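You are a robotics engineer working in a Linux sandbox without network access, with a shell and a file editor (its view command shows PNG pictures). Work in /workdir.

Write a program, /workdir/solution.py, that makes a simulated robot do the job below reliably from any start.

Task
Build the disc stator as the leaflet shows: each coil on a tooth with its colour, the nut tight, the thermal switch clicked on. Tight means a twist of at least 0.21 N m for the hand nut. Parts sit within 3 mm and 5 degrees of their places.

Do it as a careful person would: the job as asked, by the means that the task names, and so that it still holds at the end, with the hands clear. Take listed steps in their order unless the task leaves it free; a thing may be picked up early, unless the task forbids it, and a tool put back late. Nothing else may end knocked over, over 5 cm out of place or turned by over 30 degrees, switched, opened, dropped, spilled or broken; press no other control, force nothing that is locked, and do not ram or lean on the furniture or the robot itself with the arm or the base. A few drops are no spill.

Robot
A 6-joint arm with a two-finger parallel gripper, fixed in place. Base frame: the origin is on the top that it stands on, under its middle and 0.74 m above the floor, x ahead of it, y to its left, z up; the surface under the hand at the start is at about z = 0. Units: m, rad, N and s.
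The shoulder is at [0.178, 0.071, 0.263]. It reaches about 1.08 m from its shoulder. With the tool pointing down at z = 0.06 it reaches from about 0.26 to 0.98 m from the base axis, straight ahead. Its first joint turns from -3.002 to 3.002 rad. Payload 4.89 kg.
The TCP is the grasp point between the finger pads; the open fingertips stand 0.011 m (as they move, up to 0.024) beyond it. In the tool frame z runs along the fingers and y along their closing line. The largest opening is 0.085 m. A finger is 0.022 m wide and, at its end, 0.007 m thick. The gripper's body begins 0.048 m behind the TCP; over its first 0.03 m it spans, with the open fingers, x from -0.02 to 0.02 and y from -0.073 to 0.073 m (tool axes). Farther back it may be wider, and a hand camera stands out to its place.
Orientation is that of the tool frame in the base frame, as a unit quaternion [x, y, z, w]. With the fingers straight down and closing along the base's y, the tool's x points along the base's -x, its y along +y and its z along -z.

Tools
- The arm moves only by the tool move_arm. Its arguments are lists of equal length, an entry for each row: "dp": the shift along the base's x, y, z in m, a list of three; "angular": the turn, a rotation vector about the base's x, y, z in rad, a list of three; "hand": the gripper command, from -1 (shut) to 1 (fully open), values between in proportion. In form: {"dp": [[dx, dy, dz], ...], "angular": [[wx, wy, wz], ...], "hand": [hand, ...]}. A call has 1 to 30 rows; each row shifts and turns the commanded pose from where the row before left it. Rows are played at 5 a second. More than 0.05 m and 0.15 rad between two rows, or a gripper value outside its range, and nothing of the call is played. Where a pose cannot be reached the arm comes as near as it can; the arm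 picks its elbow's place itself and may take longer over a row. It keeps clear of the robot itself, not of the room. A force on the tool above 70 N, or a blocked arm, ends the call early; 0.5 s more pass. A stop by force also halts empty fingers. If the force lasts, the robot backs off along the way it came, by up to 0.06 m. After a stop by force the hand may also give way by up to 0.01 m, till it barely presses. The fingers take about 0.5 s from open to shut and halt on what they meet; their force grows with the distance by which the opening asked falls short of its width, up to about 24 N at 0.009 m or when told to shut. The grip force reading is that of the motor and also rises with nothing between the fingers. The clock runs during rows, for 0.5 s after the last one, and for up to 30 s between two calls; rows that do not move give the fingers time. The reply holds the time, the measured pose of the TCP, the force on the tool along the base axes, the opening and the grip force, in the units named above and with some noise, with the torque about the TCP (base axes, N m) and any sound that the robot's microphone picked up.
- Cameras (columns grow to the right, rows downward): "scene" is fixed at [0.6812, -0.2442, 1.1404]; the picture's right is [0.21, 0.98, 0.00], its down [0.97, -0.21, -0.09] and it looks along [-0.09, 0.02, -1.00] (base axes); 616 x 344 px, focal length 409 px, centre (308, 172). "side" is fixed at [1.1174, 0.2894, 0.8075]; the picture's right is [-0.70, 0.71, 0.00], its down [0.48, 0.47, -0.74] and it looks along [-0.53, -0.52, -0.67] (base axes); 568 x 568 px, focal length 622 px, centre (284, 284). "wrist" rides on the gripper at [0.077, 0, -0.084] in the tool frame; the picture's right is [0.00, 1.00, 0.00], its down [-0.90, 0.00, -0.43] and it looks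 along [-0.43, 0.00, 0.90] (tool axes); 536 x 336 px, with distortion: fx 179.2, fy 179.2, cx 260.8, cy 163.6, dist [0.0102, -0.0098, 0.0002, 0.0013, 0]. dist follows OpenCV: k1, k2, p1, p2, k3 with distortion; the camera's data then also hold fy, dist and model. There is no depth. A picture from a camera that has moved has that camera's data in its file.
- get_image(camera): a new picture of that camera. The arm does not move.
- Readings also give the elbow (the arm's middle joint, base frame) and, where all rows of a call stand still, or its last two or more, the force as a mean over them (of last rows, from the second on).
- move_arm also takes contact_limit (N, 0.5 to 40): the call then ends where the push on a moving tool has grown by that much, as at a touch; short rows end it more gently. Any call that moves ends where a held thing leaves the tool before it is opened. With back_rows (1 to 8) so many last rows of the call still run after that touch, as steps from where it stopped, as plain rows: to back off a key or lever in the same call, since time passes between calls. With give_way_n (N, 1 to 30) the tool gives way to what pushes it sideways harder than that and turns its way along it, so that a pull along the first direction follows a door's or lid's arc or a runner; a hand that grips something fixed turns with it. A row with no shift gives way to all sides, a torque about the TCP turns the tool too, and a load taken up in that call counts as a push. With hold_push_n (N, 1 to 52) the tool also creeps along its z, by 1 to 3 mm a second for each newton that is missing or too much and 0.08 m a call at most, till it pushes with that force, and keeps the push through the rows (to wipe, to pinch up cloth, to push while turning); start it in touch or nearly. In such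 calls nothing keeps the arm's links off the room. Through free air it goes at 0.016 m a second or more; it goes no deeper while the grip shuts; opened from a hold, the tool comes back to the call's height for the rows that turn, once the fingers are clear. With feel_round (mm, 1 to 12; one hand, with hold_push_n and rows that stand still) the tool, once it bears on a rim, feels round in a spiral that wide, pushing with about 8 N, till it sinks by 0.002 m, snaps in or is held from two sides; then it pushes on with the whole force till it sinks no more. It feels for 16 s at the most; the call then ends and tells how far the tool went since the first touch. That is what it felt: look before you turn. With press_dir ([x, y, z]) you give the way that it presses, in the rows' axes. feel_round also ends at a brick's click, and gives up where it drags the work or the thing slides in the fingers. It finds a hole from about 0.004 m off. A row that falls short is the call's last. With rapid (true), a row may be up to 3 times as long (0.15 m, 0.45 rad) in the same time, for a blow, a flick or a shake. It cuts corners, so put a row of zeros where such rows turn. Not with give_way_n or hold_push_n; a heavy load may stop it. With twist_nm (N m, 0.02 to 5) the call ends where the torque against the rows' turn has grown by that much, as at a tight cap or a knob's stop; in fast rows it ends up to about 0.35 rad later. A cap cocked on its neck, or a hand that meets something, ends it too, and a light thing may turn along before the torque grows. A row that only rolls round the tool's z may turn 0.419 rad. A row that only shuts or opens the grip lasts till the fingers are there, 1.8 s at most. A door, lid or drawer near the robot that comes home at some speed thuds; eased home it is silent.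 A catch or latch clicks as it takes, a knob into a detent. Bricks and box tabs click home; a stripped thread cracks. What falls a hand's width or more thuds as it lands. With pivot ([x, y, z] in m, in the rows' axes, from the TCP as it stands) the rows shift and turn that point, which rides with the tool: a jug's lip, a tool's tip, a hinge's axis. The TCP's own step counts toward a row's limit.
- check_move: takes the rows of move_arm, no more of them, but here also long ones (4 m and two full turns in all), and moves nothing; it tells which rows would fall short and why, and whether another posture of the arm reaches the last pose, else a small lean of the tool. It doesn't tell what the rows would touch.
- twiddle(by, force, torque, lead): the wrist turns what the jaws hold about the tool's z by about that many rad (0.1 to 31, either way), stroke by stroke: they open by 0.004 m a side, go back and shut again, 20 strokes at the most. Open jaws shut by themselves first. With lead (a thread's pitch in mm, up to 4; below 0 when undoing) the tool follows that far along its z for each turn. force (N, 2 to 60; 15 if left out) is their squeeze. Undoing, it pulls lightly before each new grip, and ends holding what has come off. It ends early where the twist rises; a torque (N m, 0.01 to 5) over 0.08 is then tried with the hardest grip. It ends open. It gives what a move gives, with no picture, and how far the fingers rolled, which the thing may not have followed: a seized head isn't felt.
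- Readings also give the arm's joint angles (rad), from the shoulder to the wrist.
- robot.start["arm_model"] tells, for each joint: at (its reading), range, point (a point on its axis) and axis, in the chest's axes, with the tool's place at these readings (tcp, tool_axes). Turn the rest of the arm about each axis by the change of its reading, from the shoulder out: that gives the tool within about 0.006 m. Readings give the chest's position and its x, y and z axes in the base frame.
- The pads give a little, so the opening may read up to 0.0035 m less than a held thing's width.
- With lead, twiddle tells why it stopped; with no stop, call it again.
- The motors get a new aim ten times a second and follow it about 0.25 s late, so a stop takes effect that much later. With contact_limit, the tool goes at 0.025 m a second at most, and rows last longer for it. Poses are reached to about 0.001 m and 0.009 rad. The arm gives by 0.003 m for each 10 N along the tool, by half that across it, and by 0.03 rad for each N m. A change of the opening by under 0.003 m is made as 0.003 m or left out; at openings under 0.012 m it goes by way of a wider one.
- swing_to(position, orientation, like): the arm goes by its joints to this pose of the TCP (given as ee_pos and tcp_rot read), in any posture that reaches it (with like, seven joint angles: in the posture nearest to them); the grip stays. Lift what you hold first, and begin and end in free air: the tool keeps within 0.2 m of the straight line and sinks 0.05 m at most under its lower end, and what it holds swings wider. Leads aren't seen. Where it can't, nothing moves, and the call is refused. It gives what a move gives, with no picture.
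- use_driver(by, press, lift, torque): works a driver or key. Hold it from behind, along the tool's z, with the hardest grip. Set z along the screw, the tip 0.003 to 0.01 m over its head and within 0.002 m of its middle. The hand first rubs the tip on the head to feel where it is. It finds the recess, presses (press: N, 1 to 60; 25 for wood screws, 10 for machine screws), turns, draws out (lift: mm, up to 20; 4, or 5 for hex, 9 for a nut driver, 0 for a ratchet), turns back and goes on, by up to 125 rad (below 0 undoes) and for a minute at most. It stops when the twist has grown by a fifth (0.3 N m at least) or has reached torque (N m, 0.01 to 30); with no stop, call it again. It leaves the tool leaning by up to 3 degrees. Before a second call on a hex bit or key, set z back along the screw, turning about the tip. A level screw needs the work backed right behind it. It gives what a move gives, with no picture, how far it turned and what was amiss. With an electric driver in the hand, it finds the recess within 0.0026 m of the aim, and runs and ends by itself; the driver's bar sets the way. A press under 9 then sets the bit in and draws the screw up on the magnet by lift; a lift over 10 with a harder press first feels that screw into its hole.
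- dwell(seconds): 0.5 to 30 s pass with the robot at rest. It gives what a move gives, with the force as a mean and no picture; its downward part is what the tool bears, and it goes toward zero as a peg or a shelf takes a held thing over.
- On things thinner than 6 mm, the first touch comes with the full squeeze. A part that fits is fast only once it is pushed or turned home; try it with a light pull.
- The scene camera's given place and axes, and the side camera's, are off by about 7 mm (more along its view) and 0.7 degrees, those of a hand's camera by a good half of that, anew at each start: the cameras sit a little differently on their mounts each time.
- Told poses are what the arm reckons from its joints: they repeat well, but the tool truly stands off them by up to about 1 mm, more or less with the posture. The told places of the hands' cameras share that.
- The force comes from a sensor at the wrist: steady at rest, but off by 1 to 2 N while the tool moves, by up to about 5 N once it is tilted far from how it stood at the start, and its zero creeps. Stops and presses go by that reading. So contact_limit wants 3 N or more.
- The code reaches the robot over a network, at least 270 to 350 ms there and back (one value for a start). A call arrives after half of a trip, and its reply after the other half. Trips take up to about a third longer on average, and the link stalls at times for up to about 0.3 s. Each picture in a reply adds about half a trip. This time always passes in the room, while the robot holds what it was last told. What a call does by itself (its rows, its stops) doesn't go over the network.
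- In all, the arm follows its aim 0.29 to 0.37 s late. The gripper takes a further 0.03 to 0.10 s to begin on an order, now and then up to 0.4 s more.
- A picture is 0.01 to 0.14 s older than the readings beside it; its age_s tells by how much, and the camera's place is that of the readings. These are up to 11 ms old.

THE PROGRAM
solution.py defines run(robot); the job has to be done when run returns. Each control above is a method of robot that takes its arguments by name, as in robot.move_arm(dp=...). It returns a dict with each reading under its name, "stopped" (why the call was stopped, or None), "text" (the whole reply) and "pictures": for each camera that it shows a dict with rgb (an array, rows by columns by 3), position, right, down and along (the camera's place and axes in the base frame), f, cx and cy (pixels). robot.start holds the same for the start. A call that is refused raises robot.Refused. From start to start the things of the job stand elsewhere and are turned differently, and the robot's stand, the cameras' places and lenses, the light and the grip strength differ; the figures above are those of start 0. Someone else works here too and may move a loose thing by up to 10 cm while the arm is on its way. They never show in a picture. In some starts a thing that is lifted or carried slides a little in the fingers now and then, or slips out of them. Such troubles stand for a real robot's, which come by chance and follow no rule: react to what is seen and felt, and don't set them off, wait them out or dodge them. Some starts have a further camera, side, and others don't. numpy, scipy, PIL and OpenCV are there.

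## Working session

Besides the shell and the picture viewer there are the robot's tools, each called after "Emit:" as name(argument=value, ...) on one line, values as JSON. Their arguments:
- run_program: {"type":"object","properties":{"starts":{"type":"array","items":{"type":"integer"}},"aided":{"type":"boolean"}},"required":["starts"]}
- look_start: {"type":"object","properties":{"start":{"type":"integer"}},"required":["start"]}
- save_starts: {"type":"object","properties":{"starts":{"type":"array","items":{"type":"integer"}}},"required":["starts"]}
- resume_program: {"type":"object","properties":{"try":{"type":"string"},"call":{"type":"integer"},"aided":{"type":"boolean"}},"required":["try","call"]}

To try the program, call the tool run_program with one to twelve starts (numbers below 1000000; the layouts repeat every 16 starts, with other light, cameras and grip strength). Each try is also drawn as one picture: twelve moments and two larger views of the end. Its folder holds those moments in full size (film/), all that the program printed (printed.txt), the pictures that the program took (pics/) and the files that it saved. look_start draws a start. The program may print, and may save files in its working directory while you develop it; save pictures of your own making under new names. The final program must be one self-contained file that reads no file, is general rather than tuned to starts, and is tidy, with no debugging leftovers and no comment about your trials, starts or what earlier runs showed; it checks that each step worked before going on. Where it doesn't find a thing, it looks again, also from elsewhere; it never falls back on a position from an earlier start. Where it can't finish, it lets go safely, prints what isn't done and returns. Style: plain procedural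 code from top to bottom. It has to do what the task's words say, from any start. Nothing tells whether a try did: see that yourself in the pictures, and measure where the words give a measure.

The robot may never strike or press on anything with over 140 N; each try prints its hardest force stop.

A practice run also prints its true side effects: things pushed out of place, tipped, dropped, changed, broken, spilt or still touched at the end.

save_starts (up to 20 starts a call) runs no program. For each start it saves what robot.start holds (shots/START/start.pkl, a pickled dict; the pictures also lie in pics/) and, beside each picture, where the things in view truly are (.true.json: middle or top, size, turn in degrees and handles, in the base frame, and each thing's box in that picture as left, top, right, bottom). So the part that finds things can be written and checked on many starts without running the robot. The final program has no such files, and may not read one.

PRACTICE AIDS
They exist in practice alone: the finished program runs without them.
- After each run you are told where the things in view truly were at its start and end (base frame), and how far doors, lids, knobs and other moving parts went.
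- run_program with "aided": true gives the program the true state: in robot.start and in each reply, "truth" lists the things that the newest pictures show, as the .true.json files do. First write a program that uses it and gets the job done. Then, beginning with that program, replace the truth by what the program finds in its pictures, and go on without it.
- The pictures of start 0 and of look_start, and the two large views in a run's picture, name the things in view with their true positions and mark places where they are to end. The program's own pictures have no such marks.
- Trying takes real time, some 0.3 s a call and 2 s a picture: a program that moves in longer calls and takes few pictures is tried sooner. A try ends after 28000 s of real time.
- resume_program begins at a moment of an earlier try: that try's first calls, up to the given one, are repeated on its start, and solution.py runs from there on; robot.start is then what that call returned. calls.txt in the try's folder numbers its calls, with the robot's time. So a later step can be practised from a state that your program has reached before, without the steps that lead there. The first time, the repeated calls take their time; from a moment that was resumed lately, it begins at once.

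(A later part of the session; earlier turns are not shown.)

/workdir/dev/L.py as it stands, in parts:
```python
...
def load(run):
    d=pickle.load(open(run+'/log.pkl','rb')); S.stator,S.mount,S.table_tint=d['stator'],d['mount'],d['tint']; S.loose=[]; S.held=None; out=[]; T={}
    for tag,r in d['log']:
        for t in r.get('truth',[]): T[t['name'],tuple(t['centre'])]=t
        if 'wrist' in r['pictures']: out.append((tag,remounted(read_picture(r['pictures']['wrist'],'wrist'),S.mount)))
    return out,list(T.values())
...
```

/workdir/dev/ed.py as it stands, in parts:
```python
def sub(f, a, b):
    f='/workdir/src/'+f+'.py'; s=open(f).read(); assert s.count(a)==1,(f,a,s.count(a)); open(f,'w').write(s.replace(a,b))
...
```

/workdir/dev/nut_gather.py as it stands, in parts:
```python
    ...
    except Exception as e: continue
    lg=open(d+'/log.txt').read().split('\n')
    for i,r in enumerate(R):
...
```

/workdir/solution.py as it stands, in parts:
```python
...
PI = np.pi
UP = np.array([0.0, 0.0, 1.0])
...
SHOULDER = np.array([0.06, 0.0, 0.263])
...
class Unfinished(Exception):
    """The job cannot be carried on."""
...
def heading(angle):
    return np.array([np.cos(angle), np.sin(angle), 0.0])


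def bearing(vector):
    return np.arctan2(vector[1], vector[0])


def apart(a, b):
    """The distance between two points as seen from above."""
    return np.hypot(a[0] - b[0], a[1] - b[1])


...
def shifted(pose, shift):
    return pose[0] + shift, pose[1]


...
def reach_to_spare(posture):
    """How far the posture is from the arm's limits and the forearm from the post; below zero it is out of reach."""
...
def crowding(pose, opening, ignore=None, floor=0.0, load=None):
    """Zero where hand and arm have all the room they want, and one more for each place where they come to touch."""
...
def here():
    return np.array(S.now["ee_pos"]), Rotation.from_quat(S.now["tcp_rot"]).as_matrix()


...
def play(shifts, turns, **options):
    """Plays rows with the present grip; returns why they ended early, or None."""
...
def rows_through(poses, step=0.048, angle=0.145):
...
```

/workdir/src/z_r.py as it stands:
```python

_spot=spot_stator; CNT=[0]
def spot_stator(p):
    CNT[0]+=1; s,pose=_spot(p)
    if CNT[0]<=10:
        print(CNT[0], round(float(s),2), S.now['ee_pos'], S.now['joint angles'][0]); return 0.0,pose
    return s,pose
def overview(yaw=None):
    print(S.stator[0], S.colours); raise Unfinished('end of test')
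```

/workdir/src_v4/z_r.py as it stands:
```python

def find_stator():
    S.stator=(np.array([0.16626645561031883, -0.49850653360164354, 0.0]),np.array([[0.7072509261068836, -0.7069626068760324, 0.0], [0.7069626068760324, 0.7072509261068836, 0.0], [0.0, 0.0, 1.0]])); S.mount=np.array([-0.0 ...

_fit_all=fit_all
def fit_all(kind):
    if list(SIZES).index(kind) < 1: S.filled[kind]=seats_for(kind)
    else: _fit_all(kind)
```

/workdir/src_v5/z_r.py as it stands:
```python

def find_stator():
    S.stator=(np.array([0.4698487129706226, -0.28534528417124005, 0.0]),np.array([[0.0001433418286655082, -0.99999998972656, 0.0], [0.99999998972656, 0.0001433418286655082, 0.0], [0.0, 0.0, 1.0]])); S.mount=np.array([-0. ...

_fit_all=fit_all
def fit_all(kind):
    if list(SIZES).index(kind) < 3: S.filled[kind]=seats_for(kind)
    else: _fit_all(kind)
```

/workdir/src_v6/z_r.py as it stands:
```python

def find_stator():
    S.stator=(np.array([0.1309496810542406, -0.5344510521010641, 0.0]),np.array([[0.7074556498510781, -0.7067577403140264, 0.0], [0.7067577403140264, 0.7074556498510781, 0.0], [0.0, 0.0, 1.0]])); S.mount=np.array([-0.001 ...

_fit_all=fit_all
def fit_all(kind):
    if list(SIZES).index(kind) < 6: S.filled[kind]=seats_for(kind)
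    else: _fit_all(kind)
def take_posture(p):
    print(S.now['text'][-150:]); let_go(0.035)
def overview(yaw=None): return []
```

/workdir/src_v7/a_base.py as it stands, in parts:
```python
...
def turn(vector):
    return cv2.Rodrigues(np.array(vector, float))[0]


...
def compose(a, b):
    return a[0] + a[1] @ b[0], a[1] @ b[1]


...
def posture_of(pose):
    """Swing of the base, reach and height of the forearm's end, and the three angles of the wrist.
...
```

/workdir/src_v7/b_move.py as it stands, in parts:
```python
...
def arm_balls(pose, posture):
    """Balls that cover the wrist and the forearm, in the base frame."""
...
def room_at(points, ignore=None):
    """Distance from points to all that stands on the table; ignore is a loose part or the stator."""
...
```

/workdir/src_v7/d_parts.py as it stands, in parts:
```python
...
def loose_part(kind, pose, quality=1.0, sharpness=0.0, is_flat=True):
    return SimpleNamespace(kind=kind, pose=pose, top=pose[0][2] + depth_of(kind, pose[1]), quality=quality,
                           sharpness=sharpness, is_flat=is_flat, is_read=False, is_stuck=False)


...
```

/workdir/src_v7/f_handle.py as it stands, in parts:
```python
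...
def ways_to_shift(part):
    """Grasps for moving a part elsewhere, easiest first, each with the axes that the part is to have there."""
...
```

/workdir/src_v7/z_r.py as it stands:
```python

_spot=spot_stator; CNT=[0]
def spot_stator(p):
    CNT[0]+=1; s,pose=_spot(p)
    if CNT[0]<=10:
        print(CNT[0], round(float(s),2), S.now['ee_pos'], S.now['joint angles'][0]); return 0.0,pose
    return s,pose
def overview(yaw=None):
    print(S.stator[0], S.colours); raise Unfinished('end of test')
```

```bash
cd /workdir; grep -h -H " shift " runs/*/log.txt | awk -F: '{print $1, $2}' | sed 's#runs/##; s#/log.txt##' | awk '{c=$(NF-2); if (c>0.8) print}' | tail -n 40; echo; grep -l "blocked" runs/*/printed.txt
```

```text
036_start75 2731 c1023 p228 shift thermal switch [0.7117 -0.4442 0.0073] 1 1.007 0 0.0206
036_start75 2869 c1098 p242 shift thermal switch [0.5947 -0.4018 0.0073] 1 1.042 -0.1745 0.026
037_start77 1238 c543 p105 shift thermal switch [0.0885 -0.7105 0.0073] 1 1.002 0 0.0206
037_start78 974 c424 p88 shift thermal switch [0.9117 -0.1754 0.0073] 1 1.006 0 0.0206
037_start79 831 c391 p73 shift thermal switch [0.5371 -0.4498 0.0073] 1 1.014 0 0.026
037_start82 850 c415 p80 shift thermal switch [0.7611 -0.3992 0.0073] 1 1.007 0 0.0206
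037_start84 1233 c517 p109 shift thermal switch [0.2626 -0.8037 0.0073] 1 1.011 0 0.026
037_start87 957 c445 p81 shift thermal switch [0.3231 -0.5893 0.0073] 1 1.006 0 0.0206
038_start78 890 c394 p78 shift thermal switch [0.9113 -0.1756 0.0073] 1 1.006 0 0.0206
038_start89 834 c376 p73 shift thermal switch [0.7931 -0.2414 0.0073] 1 1.008 0 0.0206
038_start91 963 c421 p82 shift thermal switch [0.7119 -0.4442 0.0073] 1 1.007 0 0.0206
038_start92 718 c342 p66 shift thermal switch [0.7896 -0.3005 0.0073] 1 1.007 0 0.0206
038_start93 1274 c547 p107 shift thermal switch [0.0883 -0.7101 0.0073] 1 1.017 0 0.026
038_start94 746 c349 p65 shift thermal switch [0.9107 -0.1767 0.0073] 1 1.006 0 0.0206
038_start95 989 c448 p91 shift thermal switch [0.5362 -0.4506 0.0073] 1 1.014 0 0.026
038_start98 973 c465 p88 shift thermal switch [0.7604 -0.3999 0.0073] 1 1.007 0 0.0206
044_start100 928 c447 p87 shift thermal switch [0.2627 -0.8039 0.0073] 1 1.011 0 0.026
044_start103 808 c404 p73 shift thermal switch [0.3232 -0.5891 0.0073] 1 1.007 0 0.0206
044_start104 806 c422 p87 shift hand nut [0.1551 -0.405 0.0124] 1 1.019 0 0.032
044_start105 770 c364 p70 shift thermal switch [0.7939 -0.2423 0.0073] 1 1.007 0 0.0206
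044_start107 895 c410 p83 shift thermal switch [0.7114 -0.445 0.0073] 1 1.007 0 0.0206
044_start108 696 c337 p65 shift thermal switch [0.7899 -0.2995 0.0073] 1 1.007 0 0.0206
044_start109 1157 c521 p100 shift thermal switch [0.0891 -0.7095 0.0073] 1 1.002 0 0.0206
044_start110 854 c416 p78 shift thermal switch [0.9109 -0.1758 0.0073] 1 1.006 0 0.0206
044_start111 943 c417 p83 shift thermal switch [0.5367 -0.4483 0.0073] 1 1.014 0 0.026
045_start114 749 c362 p68 shift thermal switch [0.76 -0.4014 0.0073] 1 1.007 0 0.0206
045_start121 748 c355 p68 shift thermal switch [0.7935 -0.2425 0.0073] 1 1.007 0 0.0206
045_start123 939 c420 p86 shift thermal switch [0.7112 -0.444 0.0073] 1 1.007 0 0.0206
047_start119 818 c389 p73 shift thermal switch [0.3234 -0.5888 0.0073] 1 1.006 0 0.0206
048_start119 378 c22 p6 shift yellow coil [-0.1884 -0.4377 0.012] 1 5.457 0.7854 0.044
048_start119 1005 c274 p52 shift thermal switch [0.3234 -0.5889 0.0073] 1 1.006 0 0.0206
050_start124 700 c338 p65 shift thermal switch [0.7899 -0.2984 0.0073] 1 1.007 0 0.0206
050_start126 727 c354 p67 shift thermal switch [0.9096 -0.1759 0.0073] 1 1.006 0 0.0206
050_start127 1097 c503 p116 shift centre bush [0.5626 -0.1891 0.013] 1 2.701 -0.6981 0.034
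050_start127 1632 c677 p159 shift thermal switch [0.5359 -0.45 0.0073] 1 1.014 0 0.026
050_start130 852 c395 p78 shift thermal switch [0.7609 -0.4004 0.0073] 1 1.007 0 0.0206
050_start132 841 c401 p77 shift thermal switch [0.2631 -0.8038 0.0073] 1 1.011 0 0.026
050_start135 841 c425 p75 shift thermal switch [0.3226 -0.5892 0.0073] 1 1.006 0 0.0206
053_start127 959 c101 p21 shift thermal switch [0.5359 -0.4501 0.0073] 1 1.014 0 0.026
055_start141 1132 c523 p97 shift thermal switch [0.0894 -0.71 0.0073] 1 1.017 0 0.026

runs/068_start71/printed.txt
runs/069_start71/printed.txt
```

```bash
cd /workdir; grep -h -H " shift " runs/*/log.txt | grep -v switch | sed 's#runs/##; s#/log.txt##' | awk '{c=$(NF-2); if (c>0.5) print}' | tail -n 25
cat > dev/behind.py <<'EOF'
import sys,pickle,numpy as np,importlib
sys.path.insert(0,'/workdir/tmp')
from multiprocessing import Pool
m=importlib.import_module(sys.argv[1])
np.set_printoptions(precision=3,suppress=True,linewidth=200)
d=pickle.load(open('/workdir/runs/033_start71/rec.pkl','rb'))
S=m.S; S.stator=d['stator']; S.held=None
S.now=dict(ee_pos=[0.2,-0.4,0.2],tcp_rot=[0,1,0,0],opening=0.0676); S.opening=0.0676
def one(a):
    x,y,yaw=a
    part=m.loose_part('yellow coil',(np.array([x,y,0.012]),m.turn(yaw*m.UP))); S.loose=[]
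    if m.room_at(part.pose[0][None])[0]<0.015: return (np.nan,np.nan)
    S.loose=[part]; best=(np.inf,-1)
    for S.wrist in (-1,1):
        for cost,g,rest in m.ways_to_shift(part)[:1]:
            pose=m.compose(part.pose,g.pose); b=m.arm_balls(pose,m.posture_of(pose))
            best=min(best,(cost,(m.room_at(b[:,:3])-b[:,3]).min()))
    return best
xs=np.arange(-0.29,-0.12,0.02); ys=np.arange(-0.29,-0.48,-0.02); yaws=np.radians([92,20,-130,-50])
jobs=[(x,y,w) for y in ys for x in xs for w in yaws]
with Pool() as p: r=np.array(p.map(one,jobs)).reshape(len(ys),len(xs),4,2)
print('     ',xs)
for y,row in zip(ys,r):
    print(f'{y:.2f}',' '.join(''.join(' ' if np.isnan(c) else 'x' if c>=10 else '!' if room<0 else str(int(c)) for c,room in cell) for cell in row))
ok=(r[...,0]<10); print('ok clear',(ok&(r[...,1]>=0)).sum(),'ok touching',(ok&(r[...,1]<0)).sum(),'none',(r[...,0]>=10).sum())
EOF
nproc; time python3 dev/behind.py final_v7
```

```text
032_start55:344 c209 p39 shift yellow coil [-0.1944 -0.3747 0.012] 1 0.7319 0.9599 0.053
033_start71:344 c209 p39 shift yellow coil [-0.1946 -0.3746 0.012] 1 0.7236 0.9599 0.053
034_start60:1409 c510 p129 shift blue coil [0.8442 -0.4502 0.012] 1 3.197 -0.6981 0.053
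035_start58:141 c72 p21 shift red coil [0.6986 -0.3182 0.023] 1 1.085 -0.3491 0.024
035_start58:271 c118 p29 shift red coil [0.7505 -0.3752 0.0221] 1 0.515 -0.6981 0.051
035_start63:152 c76 p21 shift red coil [0.6286 -0.3658 0.022] 1 1.005 0 0.024
035_start74:469 c179 p44 shift red coil [0.3495 -0.3794 0.0228] 1 0.5049 -0.6981 0.051
035_start75:207 c110 p27 shift red coil [0.7034 -0.1968 0.0217] 1 1.007 0 0.024
037_start84:794 c359 p81 shift blue coil [0.401 -0.4453 0.0168] 1 0.5042 -0.6981 0.051
037_start87:342 c185 p37 shift yellow coil [-0.1953 -0.374 0.012] 1 0.7199 0.9599 0.053
044_start103:296 c177 p35 shift yellow coil [-0.1942 -0.3745 0.012] 1 0.6839 0.9599 0.053
044_start104:806 c422 p87 shift hand nut [0.1551 -0.405 0.0124] 1 1.019 0 0.032
045_start119:316 c177 p35 shift yellow coil [-0.1946 -0.3742 0.012] 1 0.7254 0.9599 0.053
047_start119:302 c174 p36 shift yellow coil [-0.1946 -0.374 0.012] 1 0.7231 0.9599 0.053
048_start119:378 c22 p6 shift yellow coil [-0.1884 -0.4377 0.012] 1 5.457 0.7854 0.044
050_start127:1097 c503 p116 shift centre bush [0.5626 -0.1891 0.013] 1 2.701 -0.6981 0.034
050_start135:329 c197 p38 shift yellow coil [-0.1949 -0.373 0.012] 1 0.7328 0.9599 0.053
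2
      [-0.29 -0.27 -0.25 -0.23 -0.21 -0.19 -0.17 -0.15 -0.13]
-0.29 51!2 1010 1000 0000 0000 0000 0000 0000 0000
-0.31 x8xx !1!2 !0!0 0000 0000 0000 0000 0000 0000
-0.33      !2x1 !0!0 !0!0 1010 0000 0000 0000 0000
-0.35           !1!0 30!0 0000 0000 0000 0000 0000
-0.37                1000 0000 0000 0000 0000 0000
-0.39           5053 3040 0000 0000 0000 0000 0000
-0.41      !!!1 !!!0 !010 0000 0000 0000 0000 0000
-0.43 0010 0011 0011 1131 0022 0014 0000 0000 0000
-0.45 1233 1145 4377 5498 67xx 526x 0014 0000 0000
-0.47 68xx x9xx xxxx xxxx xxxx xxxx 526x      0000
ok clear 271 ok touching 20 none 29
real	0m21.436s
user	0m40.312s
sys	0m0.097s
```

```bash
cd /workdir/dev; cat ed.py; cat ../mk.sh; python3 - <<'EOF'
from ed import sub
sub('b_move','''    """The crowding of a pose, with a little more near the arm's limits; infinite out of reach."""
    spare = reach_to_spare(posture_of(pose))
    return np.inf if spare < 0 else crowding(pose, opening, ignore, floor) + 0.1 * max(1 - spare / 0.03, 0) ** 2
''','''    """The crowding of a pose, with a little more near the arm's limits; infinite where the arm cannot be."""
    posture = posture_of(pose)
    spare, arm = reach_to_spare(posture), arm_balls(pose, posture)
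    if spare < 0 or (room_at(arm[:, :3]) < arm[:, 3]).any():
        return np.inf
    return crowding(pose, opening, ignore, floor) + 0.1 * max(1 - spare / 0.03, 0) ** 2
''')
EOF
cd ..; ./mk.sh final; cp solution.py tmp/v8a.py; python3 dev/behind.py v8a
cd dev; python3 - <<'EOF'
from ed import sub
sub('f_handle','np.radians([-45, -40, -30, -20, -10, 0, 10, 20, 30, 40, 45, 50, 55])','np.radians([-45, -40, -30, -20, -10, 0, 10, 20, 25, 30, 35, 40, 45, 50, 55, 60])')
sub('f_handle','-0.8 < grasp.pitch + tilt < 1.0 and','-0.8 < grasp.pitch + tilt < 1.05 and')
EOF
cd ..; ./mk.sh final; cp solution.py tmp/v8b.py; python3 dev/behind.py v8b; cp tmp/final_v7.py solution.py
```

```text
def sub(f, a, b):
    f='/workdir/src/'+f+'.py'; s=open(f).read(); assert s.count(a)==1,(f,a,s.count(a)); open(f,'w').write(s.replace(a,b))
def cut(f, a, b, new):
    f='/workdir/src/'+f+'.py'; s=open(f).read(); i=s.index(a); j=s.index(b,i) if b else len(s); open(f,'w').write(s[:i]+new+s[j:])
#!/bin/bash
cd /workdir/src
if [ "$1" = final ]; then cat [a-h]_*.py | grep -v '^ *log(' > ../solution.py; else cat [a-h]_*.py z_log.py $1 > ../solution.py; fi
python3 -c "compile(open('/workdir/solution.py').read(),'s','exec')"; wc -l ../solution.py
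1398 ../solution.py
      [-0.29 -0.27 -0.25 -0.23 -0.21 -0.19 -0.17 -0.15 -0.13]
-0.29 51x2 1010 1000 0000 0000 0000 0000 0000 0000
-0.31 x8xx x1x2 x0x0 0000 0000 0000 0000 0000 0000
-0.33      x2x1 x0x0 x0x0 1010 0000 0000 0000 0000
-0.35           x1x0 x0x0 0000 0000 0000 0000 0000
-0.37                1000 0000 0000 0000 0000 0000
-0.39           5053 3040 0000 0000 0000 0000 0000
-0.41      x5x1 x3x0 9010 0000 0000 0000 0000 0000
-0.43 0010 0011 0011 1131 0022 0014 0000 0000 0000
-0.45 1233 1145 4377 5498 67xx 526x 0014 0000 0000
-0.47 68xx x9xx xxxx xxxx xxxx xxxx 526x      0000
ok clear 273 ok touching 0 none 47
1398 ../solution.py
      [-0.29 -0.27 -0.25 -0.23 -0.21 -0.19 -0.17 -0.15 -0.13]
-0.29 51x2 1010 1000 0000 0000 0000 0000 0000 0000
-0.31 x8xx x1x2 x0x0 0000 0000 0000 0000 0000 0000
-0.33      12x1 1010 1010 1000 0000 0000 0000 0000
-0.35           1110 1000 0000 0000 0000 0000 0000
-0.37                1000 0000 0000 0000 0000 0000
-0.39           5051 3010 0000 0000 0000 0000 0000
-0.41      x5x1 1110 1010 0000 0000 0000 0000 0000
-0.43 0010 0011 0011 1131 0022 0014 0000 0000 0000
-0.45 1233 1145 4377 5498 67xx 526x 0014 0000 0000
-0.47 68xx x9xx xxxx xxxx xxxx xxxx 526x      0000
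ok clear 284 ok touching 0 none 36
```

```bash
cd /workdir/dev; python3 - <<'EOF'
from ed import sub
sub('b_move','''    """Moves through some poses; an arm that cannot go on rises a little, towards the middle of its reach."""
    trouble = play(*rows_through(list(poses)))
    if trouble == "out of reach":
        outwards = heading(bearing(here()[0] - SHOULDER)) * np.sign(0.6 - apart(here()[0], SHOULDER))
        play(*rows_through([shifted(here(), 0.06 * UP + 0.04 * outwards)]))
''','''    """Moves through some poses; an arm that cannot go on rises a little, to where it has more reach to spare."""
    trouble = play(*rows_through(list(poses)))
    if trouble == "out of reach":
        steps = [shifted(here(), rise * UP + 0.04 * heading(k * PI / 4)) for rise in (0.06, 0.02) for k in range(8)]
        play(*rows_through([max(steps, key=lambda pose: reach_to_spare(posture_of(pose)) + 0.25 * pose[0][2])]))
''')
sub('b_move','''    columns = [[(np.array([*position[:2], z]), axes) for z in heights] for position, axes in line]
    columns = [[pose for pose in column if reach_to_spare(posture_of(pose)) > 0.002] or column for column in columns]
''','''    columns = [well_reached([(np.array([*position[:2], z]), axes) for z in heights]) for position, axes in line]
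''')
sub('b_move','''def route(goal):
''','''def well_reached(poses):
    """Those of some poses that lie well within reach, or else those that lie barely within it, or else all."""
    spares = np.array([reach_to_spare(posture_of(pose)) for pose in poses])
    margin = next(margin for margin in (0.008, 0.002, -np.inf) if spares.max() > margin)
    return [pose for pose, spare in zip(poses, spares) if spare > margin]


def route(goal):
''')
EOF
cd ..; cat dev/starts2.py; ./mk.sh final; cp solution.py tmp/v8c.py; python3 dev/shim.py 033_start71 1; cat >> src/z_r.py <<'EOF'
def fit_all(kind, f=fit_all):
    if kind == "blue coil": raise Unfinished("test over")
    f(kind)
EOF
./mk.sh z_r.py
```

```text
from L import *
G['log']=lambda *a:None
D=pickle.load(open('/workdir/tmp/starts.pkl','rb'))
class Rb:
    def check_move(self,**k): return {}
for n,(now,sc,pose) in sorted(D.items()):
    S.now=now; S.stator=pose; S.loose=[]; S.held=None; S.opening=FULL_OPENING; S.wrist=1; S.robot=Rb()
    ways=[]; G['glide']=lambda *w: ways.append(w); G['take_picture']=lambda *a:None
    look_at(on_stator(0,0,TOOTH_TOP),0.3)
    h=here(); c0=crowding(h,FULL_OPENING,floor=CLUTTER_TOP); loc=(h[0]-pose[0])@pose[1]
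    odd=np.abs(joints_of(posture_of(h))-now['joint angles']).max()>0.3
    cs=[round(float(crowding(p,FULL_OPENING,floor=CLUTTER_TOP)),1) for p in ways[0]] if ways else None
    if c0>0.3 or not ways or odd or max(sc)<0.6 or max(cs)>0.3:
        print(n,n%16,np.round(sc,2),'local',loc,'c0 %.2f'%c0,'ODD '+str(now['joint angles']) if odd else '', cs and (cs[:5],round(ways[0][0][0][2],2)), 'spare %.3f'%reach_to_spare(posture_of(h)))
1404 ../solution.py
1467 ../solution.py
```

Emit:
resume_program(try="068_start71", call=227)

```text
start 71: the program ran to its end; ended at 5171 s after 1252 calls; force stops 0; side effects: none; picture: runs/071_start71/film.png
truly, at the start (base frame, m): red coil middle [0.253, -0.217, 0.012], turned 159.0 degrees; yellow coil middle [0.413, -0.644, 0.012], turned 147.0 degrees; blue coil middle [0.262, -0.698, 0.012], turned 114.0 degrees; red coil middle [0.568, -0.677, 0.012], turned 180.0 degrees; yellow coil middle [0.407, -0.525, 0.012], turned -38.0 degrees; blue coil middle [0.281, -0.361, 0.012], turned -134.0 degrees; red coil middle [0.47, -0.819, 0.012], turned -159.0 degrees; yellow coil middle [-0.195, -0.375, 0.012], turned 89.0 degrees; blue coil middle [0.092, -0.61, 0.012], turned 2.0 degrees; centre bush middle [0.35, -0.419, 0.012], turned 35.0 degrees; connection board middle [-0.042, -0.442, 0.009], turned -131.0 degrees; hand nut middle [-0.006, -0.255, 0.008], turned -130.0 degrees; thermal switch middle [0.323, -0.589, 0.008], turned -143.0 degrees; leaflet middle [-0.006, -0.724, 0.133], turned 135.0 degrees
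truly, at the end (base frame, m): red coil middle [0.225, -0.514, 0.034], turned -15.0 degrees; yellow coil middle [0.116, -0.464, 0.034], turned 145.0 degrees; blue coil middle [0.262, -0.698, 0.012], turned 114.0 degrees; red coil middle [0.123, -0.542, 0.034], turned -134.0 degrees; yellow coil middle [0.222, -0.473, 0.034], turned 25.0 degrees; blue coil middle [0.281, -0.361, 0.012], turned -134.0 degrees; red coil middle [0.15, -0.44, 0.034], turned 105.0 degrees; yellow coil middle [-0.247, -0.4, 0.012], turned 92.0 degrees; blue coil middle [0.092, -0.61, 0.012], turned 2.0 degrees; centre bush middle [0.35, -0.419, 0.012], turned 35.0 degrees; connection board middle [-0.042, -0.442, 0.009], turned -131.0 degrees; hand nut middle [-0.006, -0.255, 0.008], turned -130.0 degrees; thermal switch middle [0.323, -0.589, 0.008], turned -143.0 degrees; scrap tray middle [-0.219, -0.184, 0.015], turned 135.0 degrees; leaflet middle [-0.011, -0.727, 0.133], turned 137.0 degrees; new carbon brush middle [-0.122, -0.118, 0.029], turned 135.0 degrees
Trying again: a yellow coil lies out of reach.
Trying again: a yellow coil lies out of reach.
Trying again: a yellow coil lies out of reach.
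Trying again: the fingers did not close on the yellow coil.
Trying again: a yellow coil lies out of reach.
Trying again: the fingers did not close on the yellow coil.
Trying again: a yellow coil lies out of reach.
Trying again: the fingers did not close on the yellow coil.
Trying again: a yellow coil lies out of reach.
Trying again: the fingers did not close on the yellow coil.
Trying again: a yellow coil lies out of reach.
Trying again: the fingers did not close on the yellow coil.
Trying again: a yellow coil lies out of reach.
Trying again: the fingers did not close on the yellow coil.
Trying again: a yellow coil lies out of reach.
Trying again: the fingers did not close on the yellow coil.
Stopped: the yellow coil could not be fitted. Not done: yellow coil, blue coil, centre bush, connection board, hand nut, thermal switch.
```

```bash
cd /workdir; cp tmp/final_v7.py solution.py; grep -v " parts \| hint \| seated " runs/071_start71/log.txt | cut -c1-230 | head -n 60
```

```text
434 c21 p6 ways ((-1 ()) (1 (11.49 23.12)))
434 c21 p6 SETBACK a yellow coil lies out of reach
460 c32 p9 ways ((-1 ()) (1 (12.46 25.68)))
460 c32 p9 SETBACK a yellow coil lies out of reach
489 c43 p12 ways ((-1 ()) (1 (11.58 23.23)))
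489 c43 p12 SETBACK a yellow coil lies out of reach
678 c83 p24 short row 13, 14, 15 (row 13: the arm would meet the robot's body; short by 0.052 m and 0.07 rad; no clear posture reaches the last pose from here)
678 c84 p24 short row 16, 17, 18 (row 16: the arm would meet the robot's body; short by 0.063 m and 0.087 rad; no clear posture reaches the last pose from here; it does
678 c85 p24 short row 13, 14, 15 (row 13: the arm would meet the robot's body; short by 0.057 m and 0.07 rad; no clear posture reaches the last pose from here)
678 c86 p24 short row 16, 17, 18 (row 16: the arm would meet the robot's body; short by 0.07 m and 0.105 rad; no clear posture reaches the last pose from here)
678 c87 p24 short row 16, 17 (row 16: the arm would meet the robot's body; short by 0.053 m and 0.07 rad; no clear posture reaches the last pose from here; it does with
705 c92 p25 short row 2, 3, 4, 5, 6 (row 2: the arm would meet the robot's body; short by 0.011 m and 0.052 rad; no clear posture reaches the last pose from here)
709 c96 p26 short row 8, 9, 10 (row 8: the arm would meet the robot's body; short by 0.013 m and 0.07 rad; no clear posture reaches the last pose from here; it does wit
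709 c97 p26 short row 8, 9, 10, 11, 12 (row 8: the arm would meet the robot's body; short by 0.01 m and 0.052 rad; no clear posture reaches the last pose from here)
712 c100 p27 examine yellow coil [-0.3451 -0.0218 0.0692] ([-0.3959 0.0161 0.0348] [0.3094 0.949 -0.0613]) 0.3229 (False True True True)
712 c101 p27 short row 13, 14 (row 13: the arm would meet the robot's body; short by 0.015 m and 0.035 rad; no clear posture reaches the last pose from here; it does wit
712 c102 p27 short row 10, 11, 12, 13 (row 10: the arm would meet the robot's body; short by 0.031 m and 0.07 rad; no clear posture reaches the last pose from here; it d
712 c103 p27 short row 11, 12, 13, 14, 15, 16 (row 11: the arm would meet the robot's body; short by 0.021 m and 0.052 rad; no clear posture reaches the last pose from h
712 c104 p27 short row 10, 11, 12, 13, 14 (row 10: the arm would meet the robot's body; short by 0.046 m and 0.14 rad; no clear posture reaches the last pose from here)
966 c136 p36 shift yellow coil [-0.2468 -0.3999 0.012] -1 1.004 1.047 0.044
974 c139 p37 follow yellow coil [-0.247 -0.3994 0.012] [-0.0001 0.0005 0.] 0.06284 1
978 c143 p37 !! None (out of reach, approached as far as the arm can: row 3 (row 3: the arm would meet the robot's body; short by 0.004 m and 0.0 rad)) [-0.2092 -0.398 0.0379]
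979 c143 p37 grip yellow coil 0.0584 [0.0258 0.001 0.0145]
984 c149 p38 short row 6, 7, 8, 9, 10, 11, 12, 13, 14 (row 6: the arm would meet the robot's body; short by 0.019 m and 0.14 rad; no clear posture reaches the last pose 
994 c158 p41 examine yellow coil [-0.247 -0.3994 0.012] ([-0.2466 -0.3996 0.0116] [-0.0393 -0.0097 0.9992]) 0.9969 (True True True True)
994 c158 p41 SETBACK the fingers did not close on the yellow coil
1033 c164 p42 ways ((-1 ()) (1 (9.07 12.62 17.57)))
1033 c164 p42 SETBACK a yellow coil lies out of reach
1277 c230 p63 examine yellow coil [0.1144 -0.5971 0.0342] ([0.0967 -0.6097 0.0296] [0.9373 0.0455 0.3456]) 0.3906 (False False False False)
1322 c240 p66 examine yellow coil [0.0223 -0.6616 0.0509] ([-0.0197 -0.687 0.0255] [-0.6779 0.7298 0.0889]) 0.25 (False False False False)
1376 c247 p68 short row 16, 17, 18 (row 16: the arm would meet the robot's body; short by 0.046 m and 0.07 rad; no clear posture reaches the last pose from here; it does 
1407 c257 p71 examine yellow coil [-0.2954 -0.0466 0.1123] ([-0.3289 -0.0324 0.0914] [-0.5439 -0.824 -0.1587]) 0.4531 (True True True True)
1407 c258 p71 short row 9 (row 9: the arm would meet the robot's body; short by 0.008 m and 0.0 rad; no clear posture reaches the last pose from here; it does with the to
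1407 c259 p71 short row 9 (row 9: the arm would meet the robot's body; short by 0.006 m and 0.0 rad; no clear posture reaches the last pose from here; it does with the to
1407 c260 p71 shift yellow coil [-0.3289 -0.0324 0.0914] 1 0.6441 1.047 0.051
1429 c264 p72 !! None (heard: pop) [-0.3051 0.0041 0.1066]
1433 c267 p72 !! stopped in row 3: the force on the tool changed by as much as was asked; the commanded pose now lies on the row's line, as far along as the tool got (heard: snap) [-0.3085 0.0027 0.1042]
1435 c267 p72 grip yellow coil 0.0672 [0.0144 0.026 0.0158]
1440 c273 p73 short row 2, 3, 4, 5, 6, 7 (row 2: the arm would meet the robot's body; short by 0.009 m and 0.035 rad; no clear posture reaches the last pose from here)
1440 c274 p73 short row 2, 3, 4, 5, 6 (row 2: the arm would meet the robot's body; short by 0.006 m and 0.035 rad; no clear posture reaches the last pose from here)
1440 c275 p73 short row 2, 3, 4, 5 (row 2: the arm would meet the robot's body; short by 0.007 m and 0.035 rad; no clear posture reaches the last pose from here)
1450 c284 p76 examine yellow coil [-0.3289 -0.0324 0.0914] ([-0.3261 -0.0362 0.0932] [-0.6244 0.7688 0.1383]) 0.4219 (True True True True)
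1450 c284 p76 SETBACK the fingers did not close on the yellow coil
1492 c293 p78 short row 7, 8, 9, 10, 11, 12 (row 7: the arm would meet the robot's body; short by 0.01 m and 0.035 rad; no clear posture reaches the last pose from here)
1492 c294 p78 short row 7, 8, 9, 10 (row 7: the arm would meet the robot's body; short by 0.017 m and 0.052 rad; no clear posture reaches the last pose from here; it does
1492 c295 p78 short row 7, 8, 9, 10, 11 (row 7: the arm would meet the robot's body; short by 0.01 m and 0.052 rad; no clear posture reaches the last pose from here)
1492 c296 p78 short row 8, 9, 10 (row 8: the arm would meet the robot's body; short by 0.022 m and 0.087 rad; no clear posture reaches the last pose from here)
1501 c300 p79 short row 3, 4, 5, 6, 7 (row 3: the arm would meet the robot's body; short by 0.017 m and 0.07 rad; no clear posture reaches the last pose from here; it doe
1501 c301 p79 short row 2, 3, 4, 5, 6 (row 2: the arm would meet the robot's body; short by 0.012 m and 0.052 rad; no clear posture reaches the last pose from here)
1507 c305 p80 short row 8, 9, 10, 11 (row 8: the arm would meet the robot's body; short by 0.005 m and 0.017 rad; no clear posture reaches the last pose from here; it doe
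1507 c306 p80 short row 9, 10, 11, 12, 13 (row 9: the arm would meet the robot's body; short by 0.014 m and 0.087 rad; no clear posture reaches the last pose from here)
1598 c334 p88 short row 7, 8, 9, 10, 11, 12 (row 7: the arm would meet the robot's body; short by 0.006 m and 0.017 rad; no clear posture reaches the last pose from here)
1598 c335 p88 short row 7, 8, 9, 10 (row 7: the arm would meet the robot's body; short by 0.014 m and 0.035 rad; no clear posture reaches the last pose from here)
1598 c336 p88 short row 7, 8, 9 (row 7: the arm would meet the robot's body; short by 0.021 m and 0.035 rad; no clear posture reaches the last pose from here; it does wit
1598 c337 p88 short row 7, 8, 9, 10, 11 (row 7: the arm would meet the robot's body; short by 0.008 m and 0.017 rad; no clear posture reaches the last pose from here)
1598 c338 p88 short row 7, 8, 9, 10 (row 7: the arm would meet the robot's body; short by 0.015 m and 0.052 rad; no clear posture reaches the last pose from here)
1598 c339 p88 short row 7, 8, 9 (row 7: the arm would meet the robot's body; short by 0.006 m and 0.017 rad; no clear posture reaches the last pose from here; it does wit
1598 c340 p88 short row 8 (row 8: the arm would meet the robot's body; short by 0.021 m and 0.035 rad; no clear posture reaches the last pose from here; it does with the 
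1620 c344 p89 short row 4, 5, 6 (row 4: the arm would meet the robot's body; short by 0.011 m and 0.035 rad; no clear posture reaches the last pose from here; it does wit
1620 c345 p89 short row 4, 5, 6, 7, 8 (row 4: the arm would meet the robot's body; short by 0.005 m and 0.035 rad; no clear posture reaches the last pose from here)
```

```bash
cd /workdir; grep -v " parts \| hint \| seated \| short " runs/071_start71/log.txt | cut -c1-200 | tail -n +20 | head -n 75
```

```text
1433 c267 p72 !! stopped in row 3: the force on the tool changed by as much as was asked; the commanded pose now lies on the row's line, as far along as the tool got (heard: snap) [-0.3085 0.0027 0.10
1435 c267 p72 grip yellow coil 0.0672 [0.0144 0.026 0.0158]
1450 c284 p76 examine yellow coil [-0.3289 -0.0324 0.0914] ([-0.3261 -0.0362 0.0932] [-0.6244 0.7688 0.1383]) 0.4219 (True True True True)
1450 c284 p76 SETBACK the fingers did not close on the yellow coil
1627 c354 p91 examine yellow coil [-0.4075 0.0039 0.0784] ([-0.3951 0.0185 0.0955] [-0.6174 0.7786 0.1123]) 0.5417 (True True True True)
1662 c376 p91 ways ((-1 (1.138 1.138 1.14)) (1 (1.309 1.35 1.357)))
1662 c376 p91 SETBACK a yellow coil lies out of reach
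1822 c434 p106 examine yellow coil [-0.3127 0.0045 0.133] ([-0.3257 -0.0381 0.0919] [-0.6886 0.7193 0.0921]) 0.4479 (True True True True)
1822 c434 p106 noview [-0.4362 -0.155 0.0019]
1822 c436 p107 noview [-0.4362 -0.155 0.0019]
1822 c437 p108 noview [-0.4362 -0.155 0.0019]
1822 c438 p109 examine yellow coil [-0.4362 -0.155 0.0019] ([-0.3625 -0.0124 0.1184] [0.3872 0.3926 -0.8342]) 0.3594 (True True True True)
1868 c452 p112 route 14.63 [-0.3998 0.0104 0.1117]
1870 c456 p113 examine yellow coil [-0.4416 -0.0638 0.0373] ([-0.3928 0.0224 0.1004] [-0.621 0.7716 0.1379]) 0.5156 (True True True True)
1897 c467 p116 examine yellow coil [-0.3859 -0.1088 0.0421] ([-0.3332 -0.0424 0.1006] [-0.5729 0.8182 0.0484]) 0.2292 (True True True True)
1933 c482 p120 examine yellow coil [-0.374 -0.1249 0.0461] ([-0.3324 -0.0477 0.0918] [-0.6427 0.7622 -0.0774]) 0.4062 (True True True True)
1956 c494 p123 examine yellow coil [-0.3413 -0.0747 0.0551] ([-0.3275 -0.0384 0.0898] [0.6352 -0.7701 -0.0596]) 0.4635 (True True True True)
1985 c510 p123 shift yellow coil [-0.3275 -0.0384 0.0898] -1 1.298 0.9599 0.024
2008 c518 p124 grip yellow coil 0.0387 [0.0231 0.0193 0.021]
2010 c522 p124 noview [-0.3275 -0.0384 0.0898]
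2022 c536 p128 examine yellow coil [-0.3275 -0.0384 0.0898] ([-0.3256 -0.0407 0.0911] [0.7314 -0.6813 0.031]) 0.474 (True True True True)
2022 c536 p128 SETBACK the fingers did not close on the yellow coil
2067 c559 p129 ways ((-1 (1.181 1.194 1.206)) (1 ()))
2067 c559 p129 SETBACK a yellow coil lies out of reach
2220 c616 p144 examine yellow coil [-0.4038 -0.0962 0.0427] ([-0.3666 -0.0148 0.1107] [0.5563 0.5563 -0.6173]) 0.4115 (True True True True)
2220 c618 p144 route 8.353 [-0.3694 0.0476 0.0985]
2236 c626 p145 route 11.77 [-0.3782 0.0552 0.0985]
2240 c632 p146 route 8.848 [-0.3627 0.04 0.0985]
2244 c639 p147 examine yellow coil [-0.4296 -0.0126 0.0241] ([-0.3895 0.0278 0.0935] [0.6722 -0.7403 -0.0053]) 0.4479 (True True True True)
2283 c664 p151 examine yellow coil [-0.4179 -0.0195 0.0765] ([-0.394 0.0204 0.0976] [-0.6212 0.7749 0.117]) 0.5208 (True True True True)
2308 c675 p154 examine yellow coil [-0.3882 -0.1173 0.0317] ([-0.34 -0.05 0.0951] [-0.5408 0.8405 0.0343]) 0.224 (True True True True)
2341 c689 p158 examine yellow coil [-0.3778 -0.1238 0.0432] ([-0.332 -0.049 0.0913] [-0.6655 0.7361 -0.1236]) 0.4115 (True True True True)
2341 c690 p158 noview [-0.3924 -0.1493 0.0184]
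2341 c692 p159 noview [-0.3924 -0.1493 0.0184]
2358 c696 p161 examine yellow coil [-0.3924 -0.1493 0.0184] ([-0.3302 -0.0529 0.0942] [-0.6788 0.6804 -0.2761]) 0.401 (True True True True)
2400 c727 p165 examine yellow coil [-0.4267 0.0082 0.0504] ([-0.3883 0.0292 0.0961] [0.6521 -0.7566 -0.0467]) 0.4427 (True True True True)
2534 c747 p171 examine yellow coil [0.0252 -0.2723 0.0659] ([-0.0154 -0.2502 0.0155] [0.4647 0.8749 -0.1363]) 0.2969 (False False False False)
2875 c789 p182 shift yellow coil [-0.2467 -0.4001 0.012] -1 1.05 1.047 0.044
2882 c792 p183 follow yellow coil [-0.2467 -0.3995 0.012] [0. 0.0006 0.] 0.03897 0.9875
2888 c796 p183 grip yellow coil 0.0584 [0.0223 0.001 0.0124]
2903 c811 p187 examine yellow coil [-0.2467 -0.3995 0.012] ([-0.2469 -0.3995 0.0113] [-0.0356 -0.0104 0.9993]) 0.9969 (True True True True)
2903 c811 p187 SETBACK the fingers did not close on the yellow coil
2949 c817 p188 ways ((-1 ()) (1 (9.341 13.05 18.24)))
2949 c817 p188 SETBACK a yellow coil lies out of reach
3231 c883 p209 examine yellow coil [0.2222 -0.4628 0.0767] ([0.2217 -0.4718 0.0333] [0.0254 -0.0613 0.9978]) 1 (True True True True)
3285 c893 p212 examine yellow coil [0.0272 -0.6587 0.0438] ([-0.0014 -0.6765 0.0241] [-0.3923 0.9197 0.0141]) 0.1875 (False False False False)
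3628 c935 p223 shift yellow coil [-0.2467 -0.3998 0.012] -1 1.032 1.047 0.044
3635 c938 p224 follow yellow coil [-0.2465 -0.3994 0.012] [0.0002 0.0004 0.] 0.05063 1
3641 c942 p224 grip yellow coil 0.0584 [0.0203 0.0011 0.0117]
3655 c956 p228 examine yellow coil [-0.2465 -0.3994 0.012] ([-0.2468 -0.3996 0.0114] [-0.0354 -0.0067 0.9993]) 1 (True True True True)
3655 c956 p228 SETBACK the fingers did not close on the yellow coil
3700 c962 p229 ways ((-1 ()) (1 (9.069 12.68 17.71)))
3700 c962 p229 SETBACK a yellow coil lies out of reach
3979 c1028 p250 examine yellow coil [0.0524 -0.4905 0.0373] ([0.0893 -0.4755 0.0429] [-0.4133 0.902 0.1244]) 0.2135 (True False True False)
4022 c1038 p253 examine yellow coil [0.0042 -0.511 0.0196] ([0.0163 -0.5042 0.0031] [-0.403 0.9121 0.0749]) 0.2031 (False False False False)
4112 c1060 p258 examine yellow coil [-0.3405 -0.0271 0.0711] ([-0.3976 0.0138 0.0303] [0.3562 0.9325 -0.0592]) 0.3385 (True True True True)
4412 c1096 p267 shift yellow coil [-0.2472 -0.4 0.012] -1 1.025 1.047 0.044
4420 c1099 p268 follow yellow coil [-0.2464 -0.3994 0.012] [0.0007 0.0006 0.] 0.05263 0.975
4424 c1101 p268 grip yellow coil 0.0584 [0.0259 0.0011 0.0155]
4438 c1115 p272 examine yellow coil [-0.2464 -0.3994 0.012] ([-0.247 -0.3995 0.0111] [-0.034 -0.0102 0.9994]) 1 (True True True True)
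4438 c1115 p272 SETBACK the fingers did not close on the yellow coil
4482 c1121 p273 ways ((-1 ()) (1 (9.45 13.21 18.48)))
4482 c1121 p273 SETBACK a yellow coil lies out of reach
4759 c1187 p294 examine yellow coil [0.0892 -0.6205 0.0326] ([0.095 -0.6103 0.0266] [0.8504 0.026 0.5254]) 0.375 (False False False False)
5113 c1229 p305 shift yellow coil [-0.2467 -0.4003 0.012] -1 1.043 1.047 0.044
5120 c1232 p306 follow yellow coil [-0.2468 -0.3995 0.012] [-0. 0.0008 0.] 0.04191 0.975
5125 c1235 p306 grip yellow coil 0.0584 [0.0226 0.0003 0.0122]
5140 c1250 p310 examine yellow coil [-0.2468 -0.3995 0.012] ([-0.2466 -0.3996 0.0116] [-0.0373 -0.0066 0.9993]) 1 (True True True True)
5140 c1250 p310 SETBACK the fingers did not close on the yellow coil
```

View /workdir/runs/071_start71/film.png

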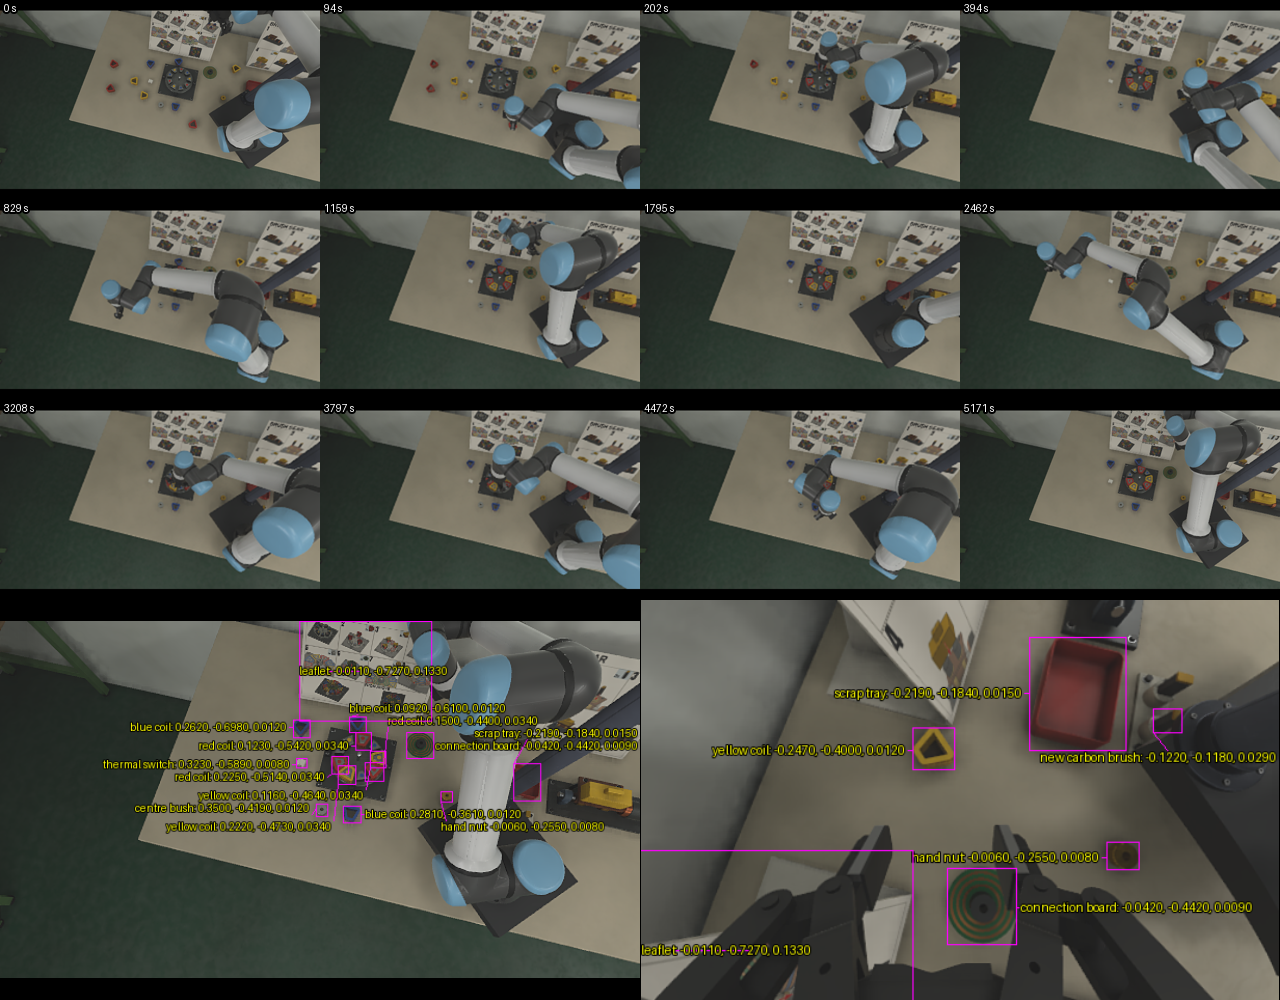

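```bash
cd /workdir; python3 - <<'EOF'
import cv2,glob,numpy as np
fs=sorted(glob.glob('runs/071_start71/film/*.png'))
ref=cv2.imread(fs[0],0).astype(np.float32); print(ref.shape)
h,w=ref.shape; s=w/320
box=(slice(int(22*s),int(42*s)),slice(int(152*s),int(180*s)))
for f in fs:
    im=cv2.imread(f,0).astype(np.float32)
    print(f.split('/')[-1], np.round(cv2.phaseCorrelate(ref[box].copy(),im[box].copy())[0],2))
EOF
cat dev/L.py | head -40; sed -n 150,230p src/d_parts.py
```

```text
(400, 640)
00_0s.png [0. 0.]
01_94s.png [-0.01  0.19]
02_202s.png [-0.06  0.16]
03_394s.png [-0.04  0.17]
04_829s.png [-0.02  0.17]
05_1159s.png [ 0.77 -0.37]
06_1795s.png [ 0.88 -0.4 ]
07_2462s.png [ 0.88 -0.44]
08_3208s.png [ 0.87 -0.38]
09_3797s.png [ 0.9 -0.4]
10_4472s.png [ 0.89 -0.37]
11_5171s.png [ 0.89 -0.48]
import sys,pickle,time,glob; sys.path.insert(0,'../src')
def build(*names):
    src=''.join(open(f'/workdir/src/{n}.py').read() for n in names); g={'__name__':'sol'}; exec(compile(src,'sol','exec'),g); return g
G=build(*[f.split('/')[-1][:-3] for f in sorted(glob.glob('/workdir/src/[a-h]_*.py'))]); globals().update({k:v for k,v in G.items() if k!='__name__'})
np.set_printoptions(precision=3,suppress=True,linewidth=160)
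RUNS=sorted(glob.glob('/workdir/runs/01[23]_*'))
S.wrist=1
def load(run):
    d=pickle.load(open(run+'/log.pkl','rb')); S.stator,S.mount,S.table_tint=d['stator'],d['mount'],d['tint']; S.loose=[]; S.held=None; out=[]; T={}
    for tag,r in d['log']:
        for t in r.get('truth',[]): T[t['name'],tuple(t['centre'])]=t
        if 'wrist' in r['pictures']: out.append((tag,remounted(read_picture(r['pictures']['wrist'],'wrist'),S.mount)))
    return out,list(T.values())
def show(ims,cols,name='m',gain=1.0):
    ims=[np.clip(np.asarray(i,float)*gain,0,255).astype(np.uint8) for i in ims]; ims=[i if i.ndim==3 else np.dstack([i]*3) for i in ims]
    while len(ims)%cols: ims.append(ims[0]*0)
    cv2.imwrite(f'/workdir/tmp/{name}.png',np.vstack([np.hstack(ims[k:k+cols]) for k in range(0,len(ims),cols)])[:,:,::-1])
def rec(run):
    d=pickle.load(open(glob.glob(f'/workdir/runs/{run}*')[0]+'/rec.pkl','rb')); S.stator,S.mount,S.table_tint,S.colours=d['stator'],d['mount'],d['tint'],d['colours']; S.loose=[]; S.held=None; S.views=[]
    for r in d['rec']:
        cam=list(r['pic'])[0]; r['p']=read_picture(r['pic'][cam],cam)
        if cam=='wrist': r['p']=remounted(r['p'],S.mount)
        r['tool']=(np.array(r['now']['ee_pos']),Rotation.from_quat(r['now']['tcp_rot']).as_matrix())
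    return d['rec']
def crop(p,centre,half=55,z=3,marks=(),gain=1.3):
    u=project(p,centre).round().astype(int); im=cv2.getRectSubPix(p.rgb*gain,(2*half+1,2*half+1),(float(u[0]),float(u[1]))); im=cv2.resize(im,None,fx=z,fy=z,interpolation=cv2.INTER_CUBIC)
    for pts,col in marks:
        for q in (project(p,pts)-u+half+0.5)*z-0.5: cv2.circle(im,(int(round(q[0])),int(round(q[1]))),1,col,-1)
    return im
        normals = shown(values, 0.0005) - pixels
        normals /= np.linalg.norm(normals, axis=1, keepdims=True) + 1e-9
        lines = pixels[:, None] + offsets[:, None] * normals[:, None]
        profile = np.vstack([sample(picture.layers, lines[sources == k]) for k, picture in enumerate(pictures)])
        profile = (profile * contrasts).sum(2)
        fall = profile[:, :-8] - profile[:, 8:]
        peak = (fall * np.exp(-0.5 * (offsets[4:-4] / nearness) ** 2)).argmax(1)
        strength = fall[np.arange(len(fall)), peak]
        weight = np.maximum(fall - 0.6 * strength[:, None], 1e-9) * (np.abs(np.arange(25) - peak[:, None]) <= 5)
        found = pixels + normals * ((weight @ offsets[4:-4]) / weight.sum(1))[:, None]
        strong = strength > 0.2
        values = least_squares(misses, values, loss="soft_l1", f_scale=0.4, max_nfev=12).x
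    position, rotation = moved(values)
    slack = 0.5 + 0.0003 * pictures[0].focal[0] / np.linalg.norm(position - pictures[0].position)
    there = strong & (np.abs(misses(values)[:-6]) < slack)
    return (position, rotation @ pose[1]), there.sum() / (40 * len(pictures) if kind == SWITCH else len(there))


def face_points(kind, pose):
    """Points on a part's upper face, just inside its outline, or on its waist if it lies on its side."""
    if kind != SWITCH and on_side(pose[1]):
        waist = (hull_of(kind) * [1, 1, 0]) @ pose[1].T
        return pose[0] + waist[waist[:, 2] > 0.5 * waist[:, 2].max()]
    rows = outline(kind, pose[1], -UP)[:64 if kind == BOARD else 32 if kind in ROUND else 40]
    return pose[0] + rows[:, :3] - 0.003 * rows[:, 3:6]


def has_its_colour(picture, kind, pose):
    seen = np.median(sample(picture.tints, project(picture, face_points(kind, pose))), axis=0)
    return np.linalg.norm(seen - TINTS[kind]) < 0.04 + 0.55 * np.linalg.norm(TINTS[kind])


def resting_poses(kind, place, toppled=False):
    """The ways in which a part lies on the table at a place, as it was laid out or also after toppling."""
    ways = [np.eye(3)]
    if kind == SWITCH or toppled and kind != BOARD:
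        rolls = (0, PI, 1.92) if kind in COILS else (0, PI / 2) if kind == SWITCH else (0,)
        ways += [turn([0, PI / 2, 0]) @ turn(roll * UP) for roll in rolls]
    return [(np.array([*place[:2], depth_of(kind, axes)]), axes) for axes in ways]


def loose_part(kind, pose, quality=1.0, sharpness=0.0, is_flat=True):
    return SimpleNamespace(kind=kind, pose=pose, top=pose[0][2] + depth_of(kind, pose[1]), quality=quality,
                           sharpness=sharpness, is_flat=is_flat, is_read=False, is_stuck=False)


def parts_in(picture, kind, place, half):
    """The parts of a kind that the picture shows on the table, within a square round a place; best first."""
    parts = []
    for rest in resting_poses(kind, place):
        for pose in search(picture, kind, rest, half, most=100):
            ring = pose[0] + circle(spread_of(kind) + 0.012, 0.0, STILL)[:, :3]
            if table_share(picture, ring) > 0.4 and has_its_colour(picture, kind, pose):
                pose, quality = refine([picture], kind, pose, ON_TABLE)
                sharpness = quality / np.sqrt(np.linalg.norm(pose[0] - picture.position))
                if quality > (0.8 if kind == SWITCH else 0.5 if kind == BOARD else 0.6):
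                    parts.append(loose_part(kind, pose, quality, sharpness))
    return sorted(parts, key=lambda part: -part.quality)


def fit_anyhow(pictures, kind, place):
    """The pose and quality of a part that may lie raised, aslant or on its side, where the first picture shows it."""
    ray, fits = place - pictures[0].position, []
    for rest, axes in resting_poses(kind, place, toppled=True):
        for lift in np.arange(0, 0.056, 0.007):
            guess = place + ray * (rest[2] + lift - place[2]) / ray[2], axes
            for position, turned in sum((search(picture, kind, guess, 0.015) for picture in pictures), []):
                leans = [STILL] + [0.4 * heading(a) for a in np.arange(6) * PI / 3 if lift and not on_side(axes)]
                fits += [refine(pictures, kind, (position, turn(lean) @ turned), ANYHOW) for lean in leans]
    for _ in range(3):
        fits = [refine(pictures, kind, pose, ANYHOW) for pose, _ in sorted(fits, key=lambda fit: -fit[1])[:8]]
    return max(fits, key=lambda fit: fit[1], default=(None, 0.0))
```

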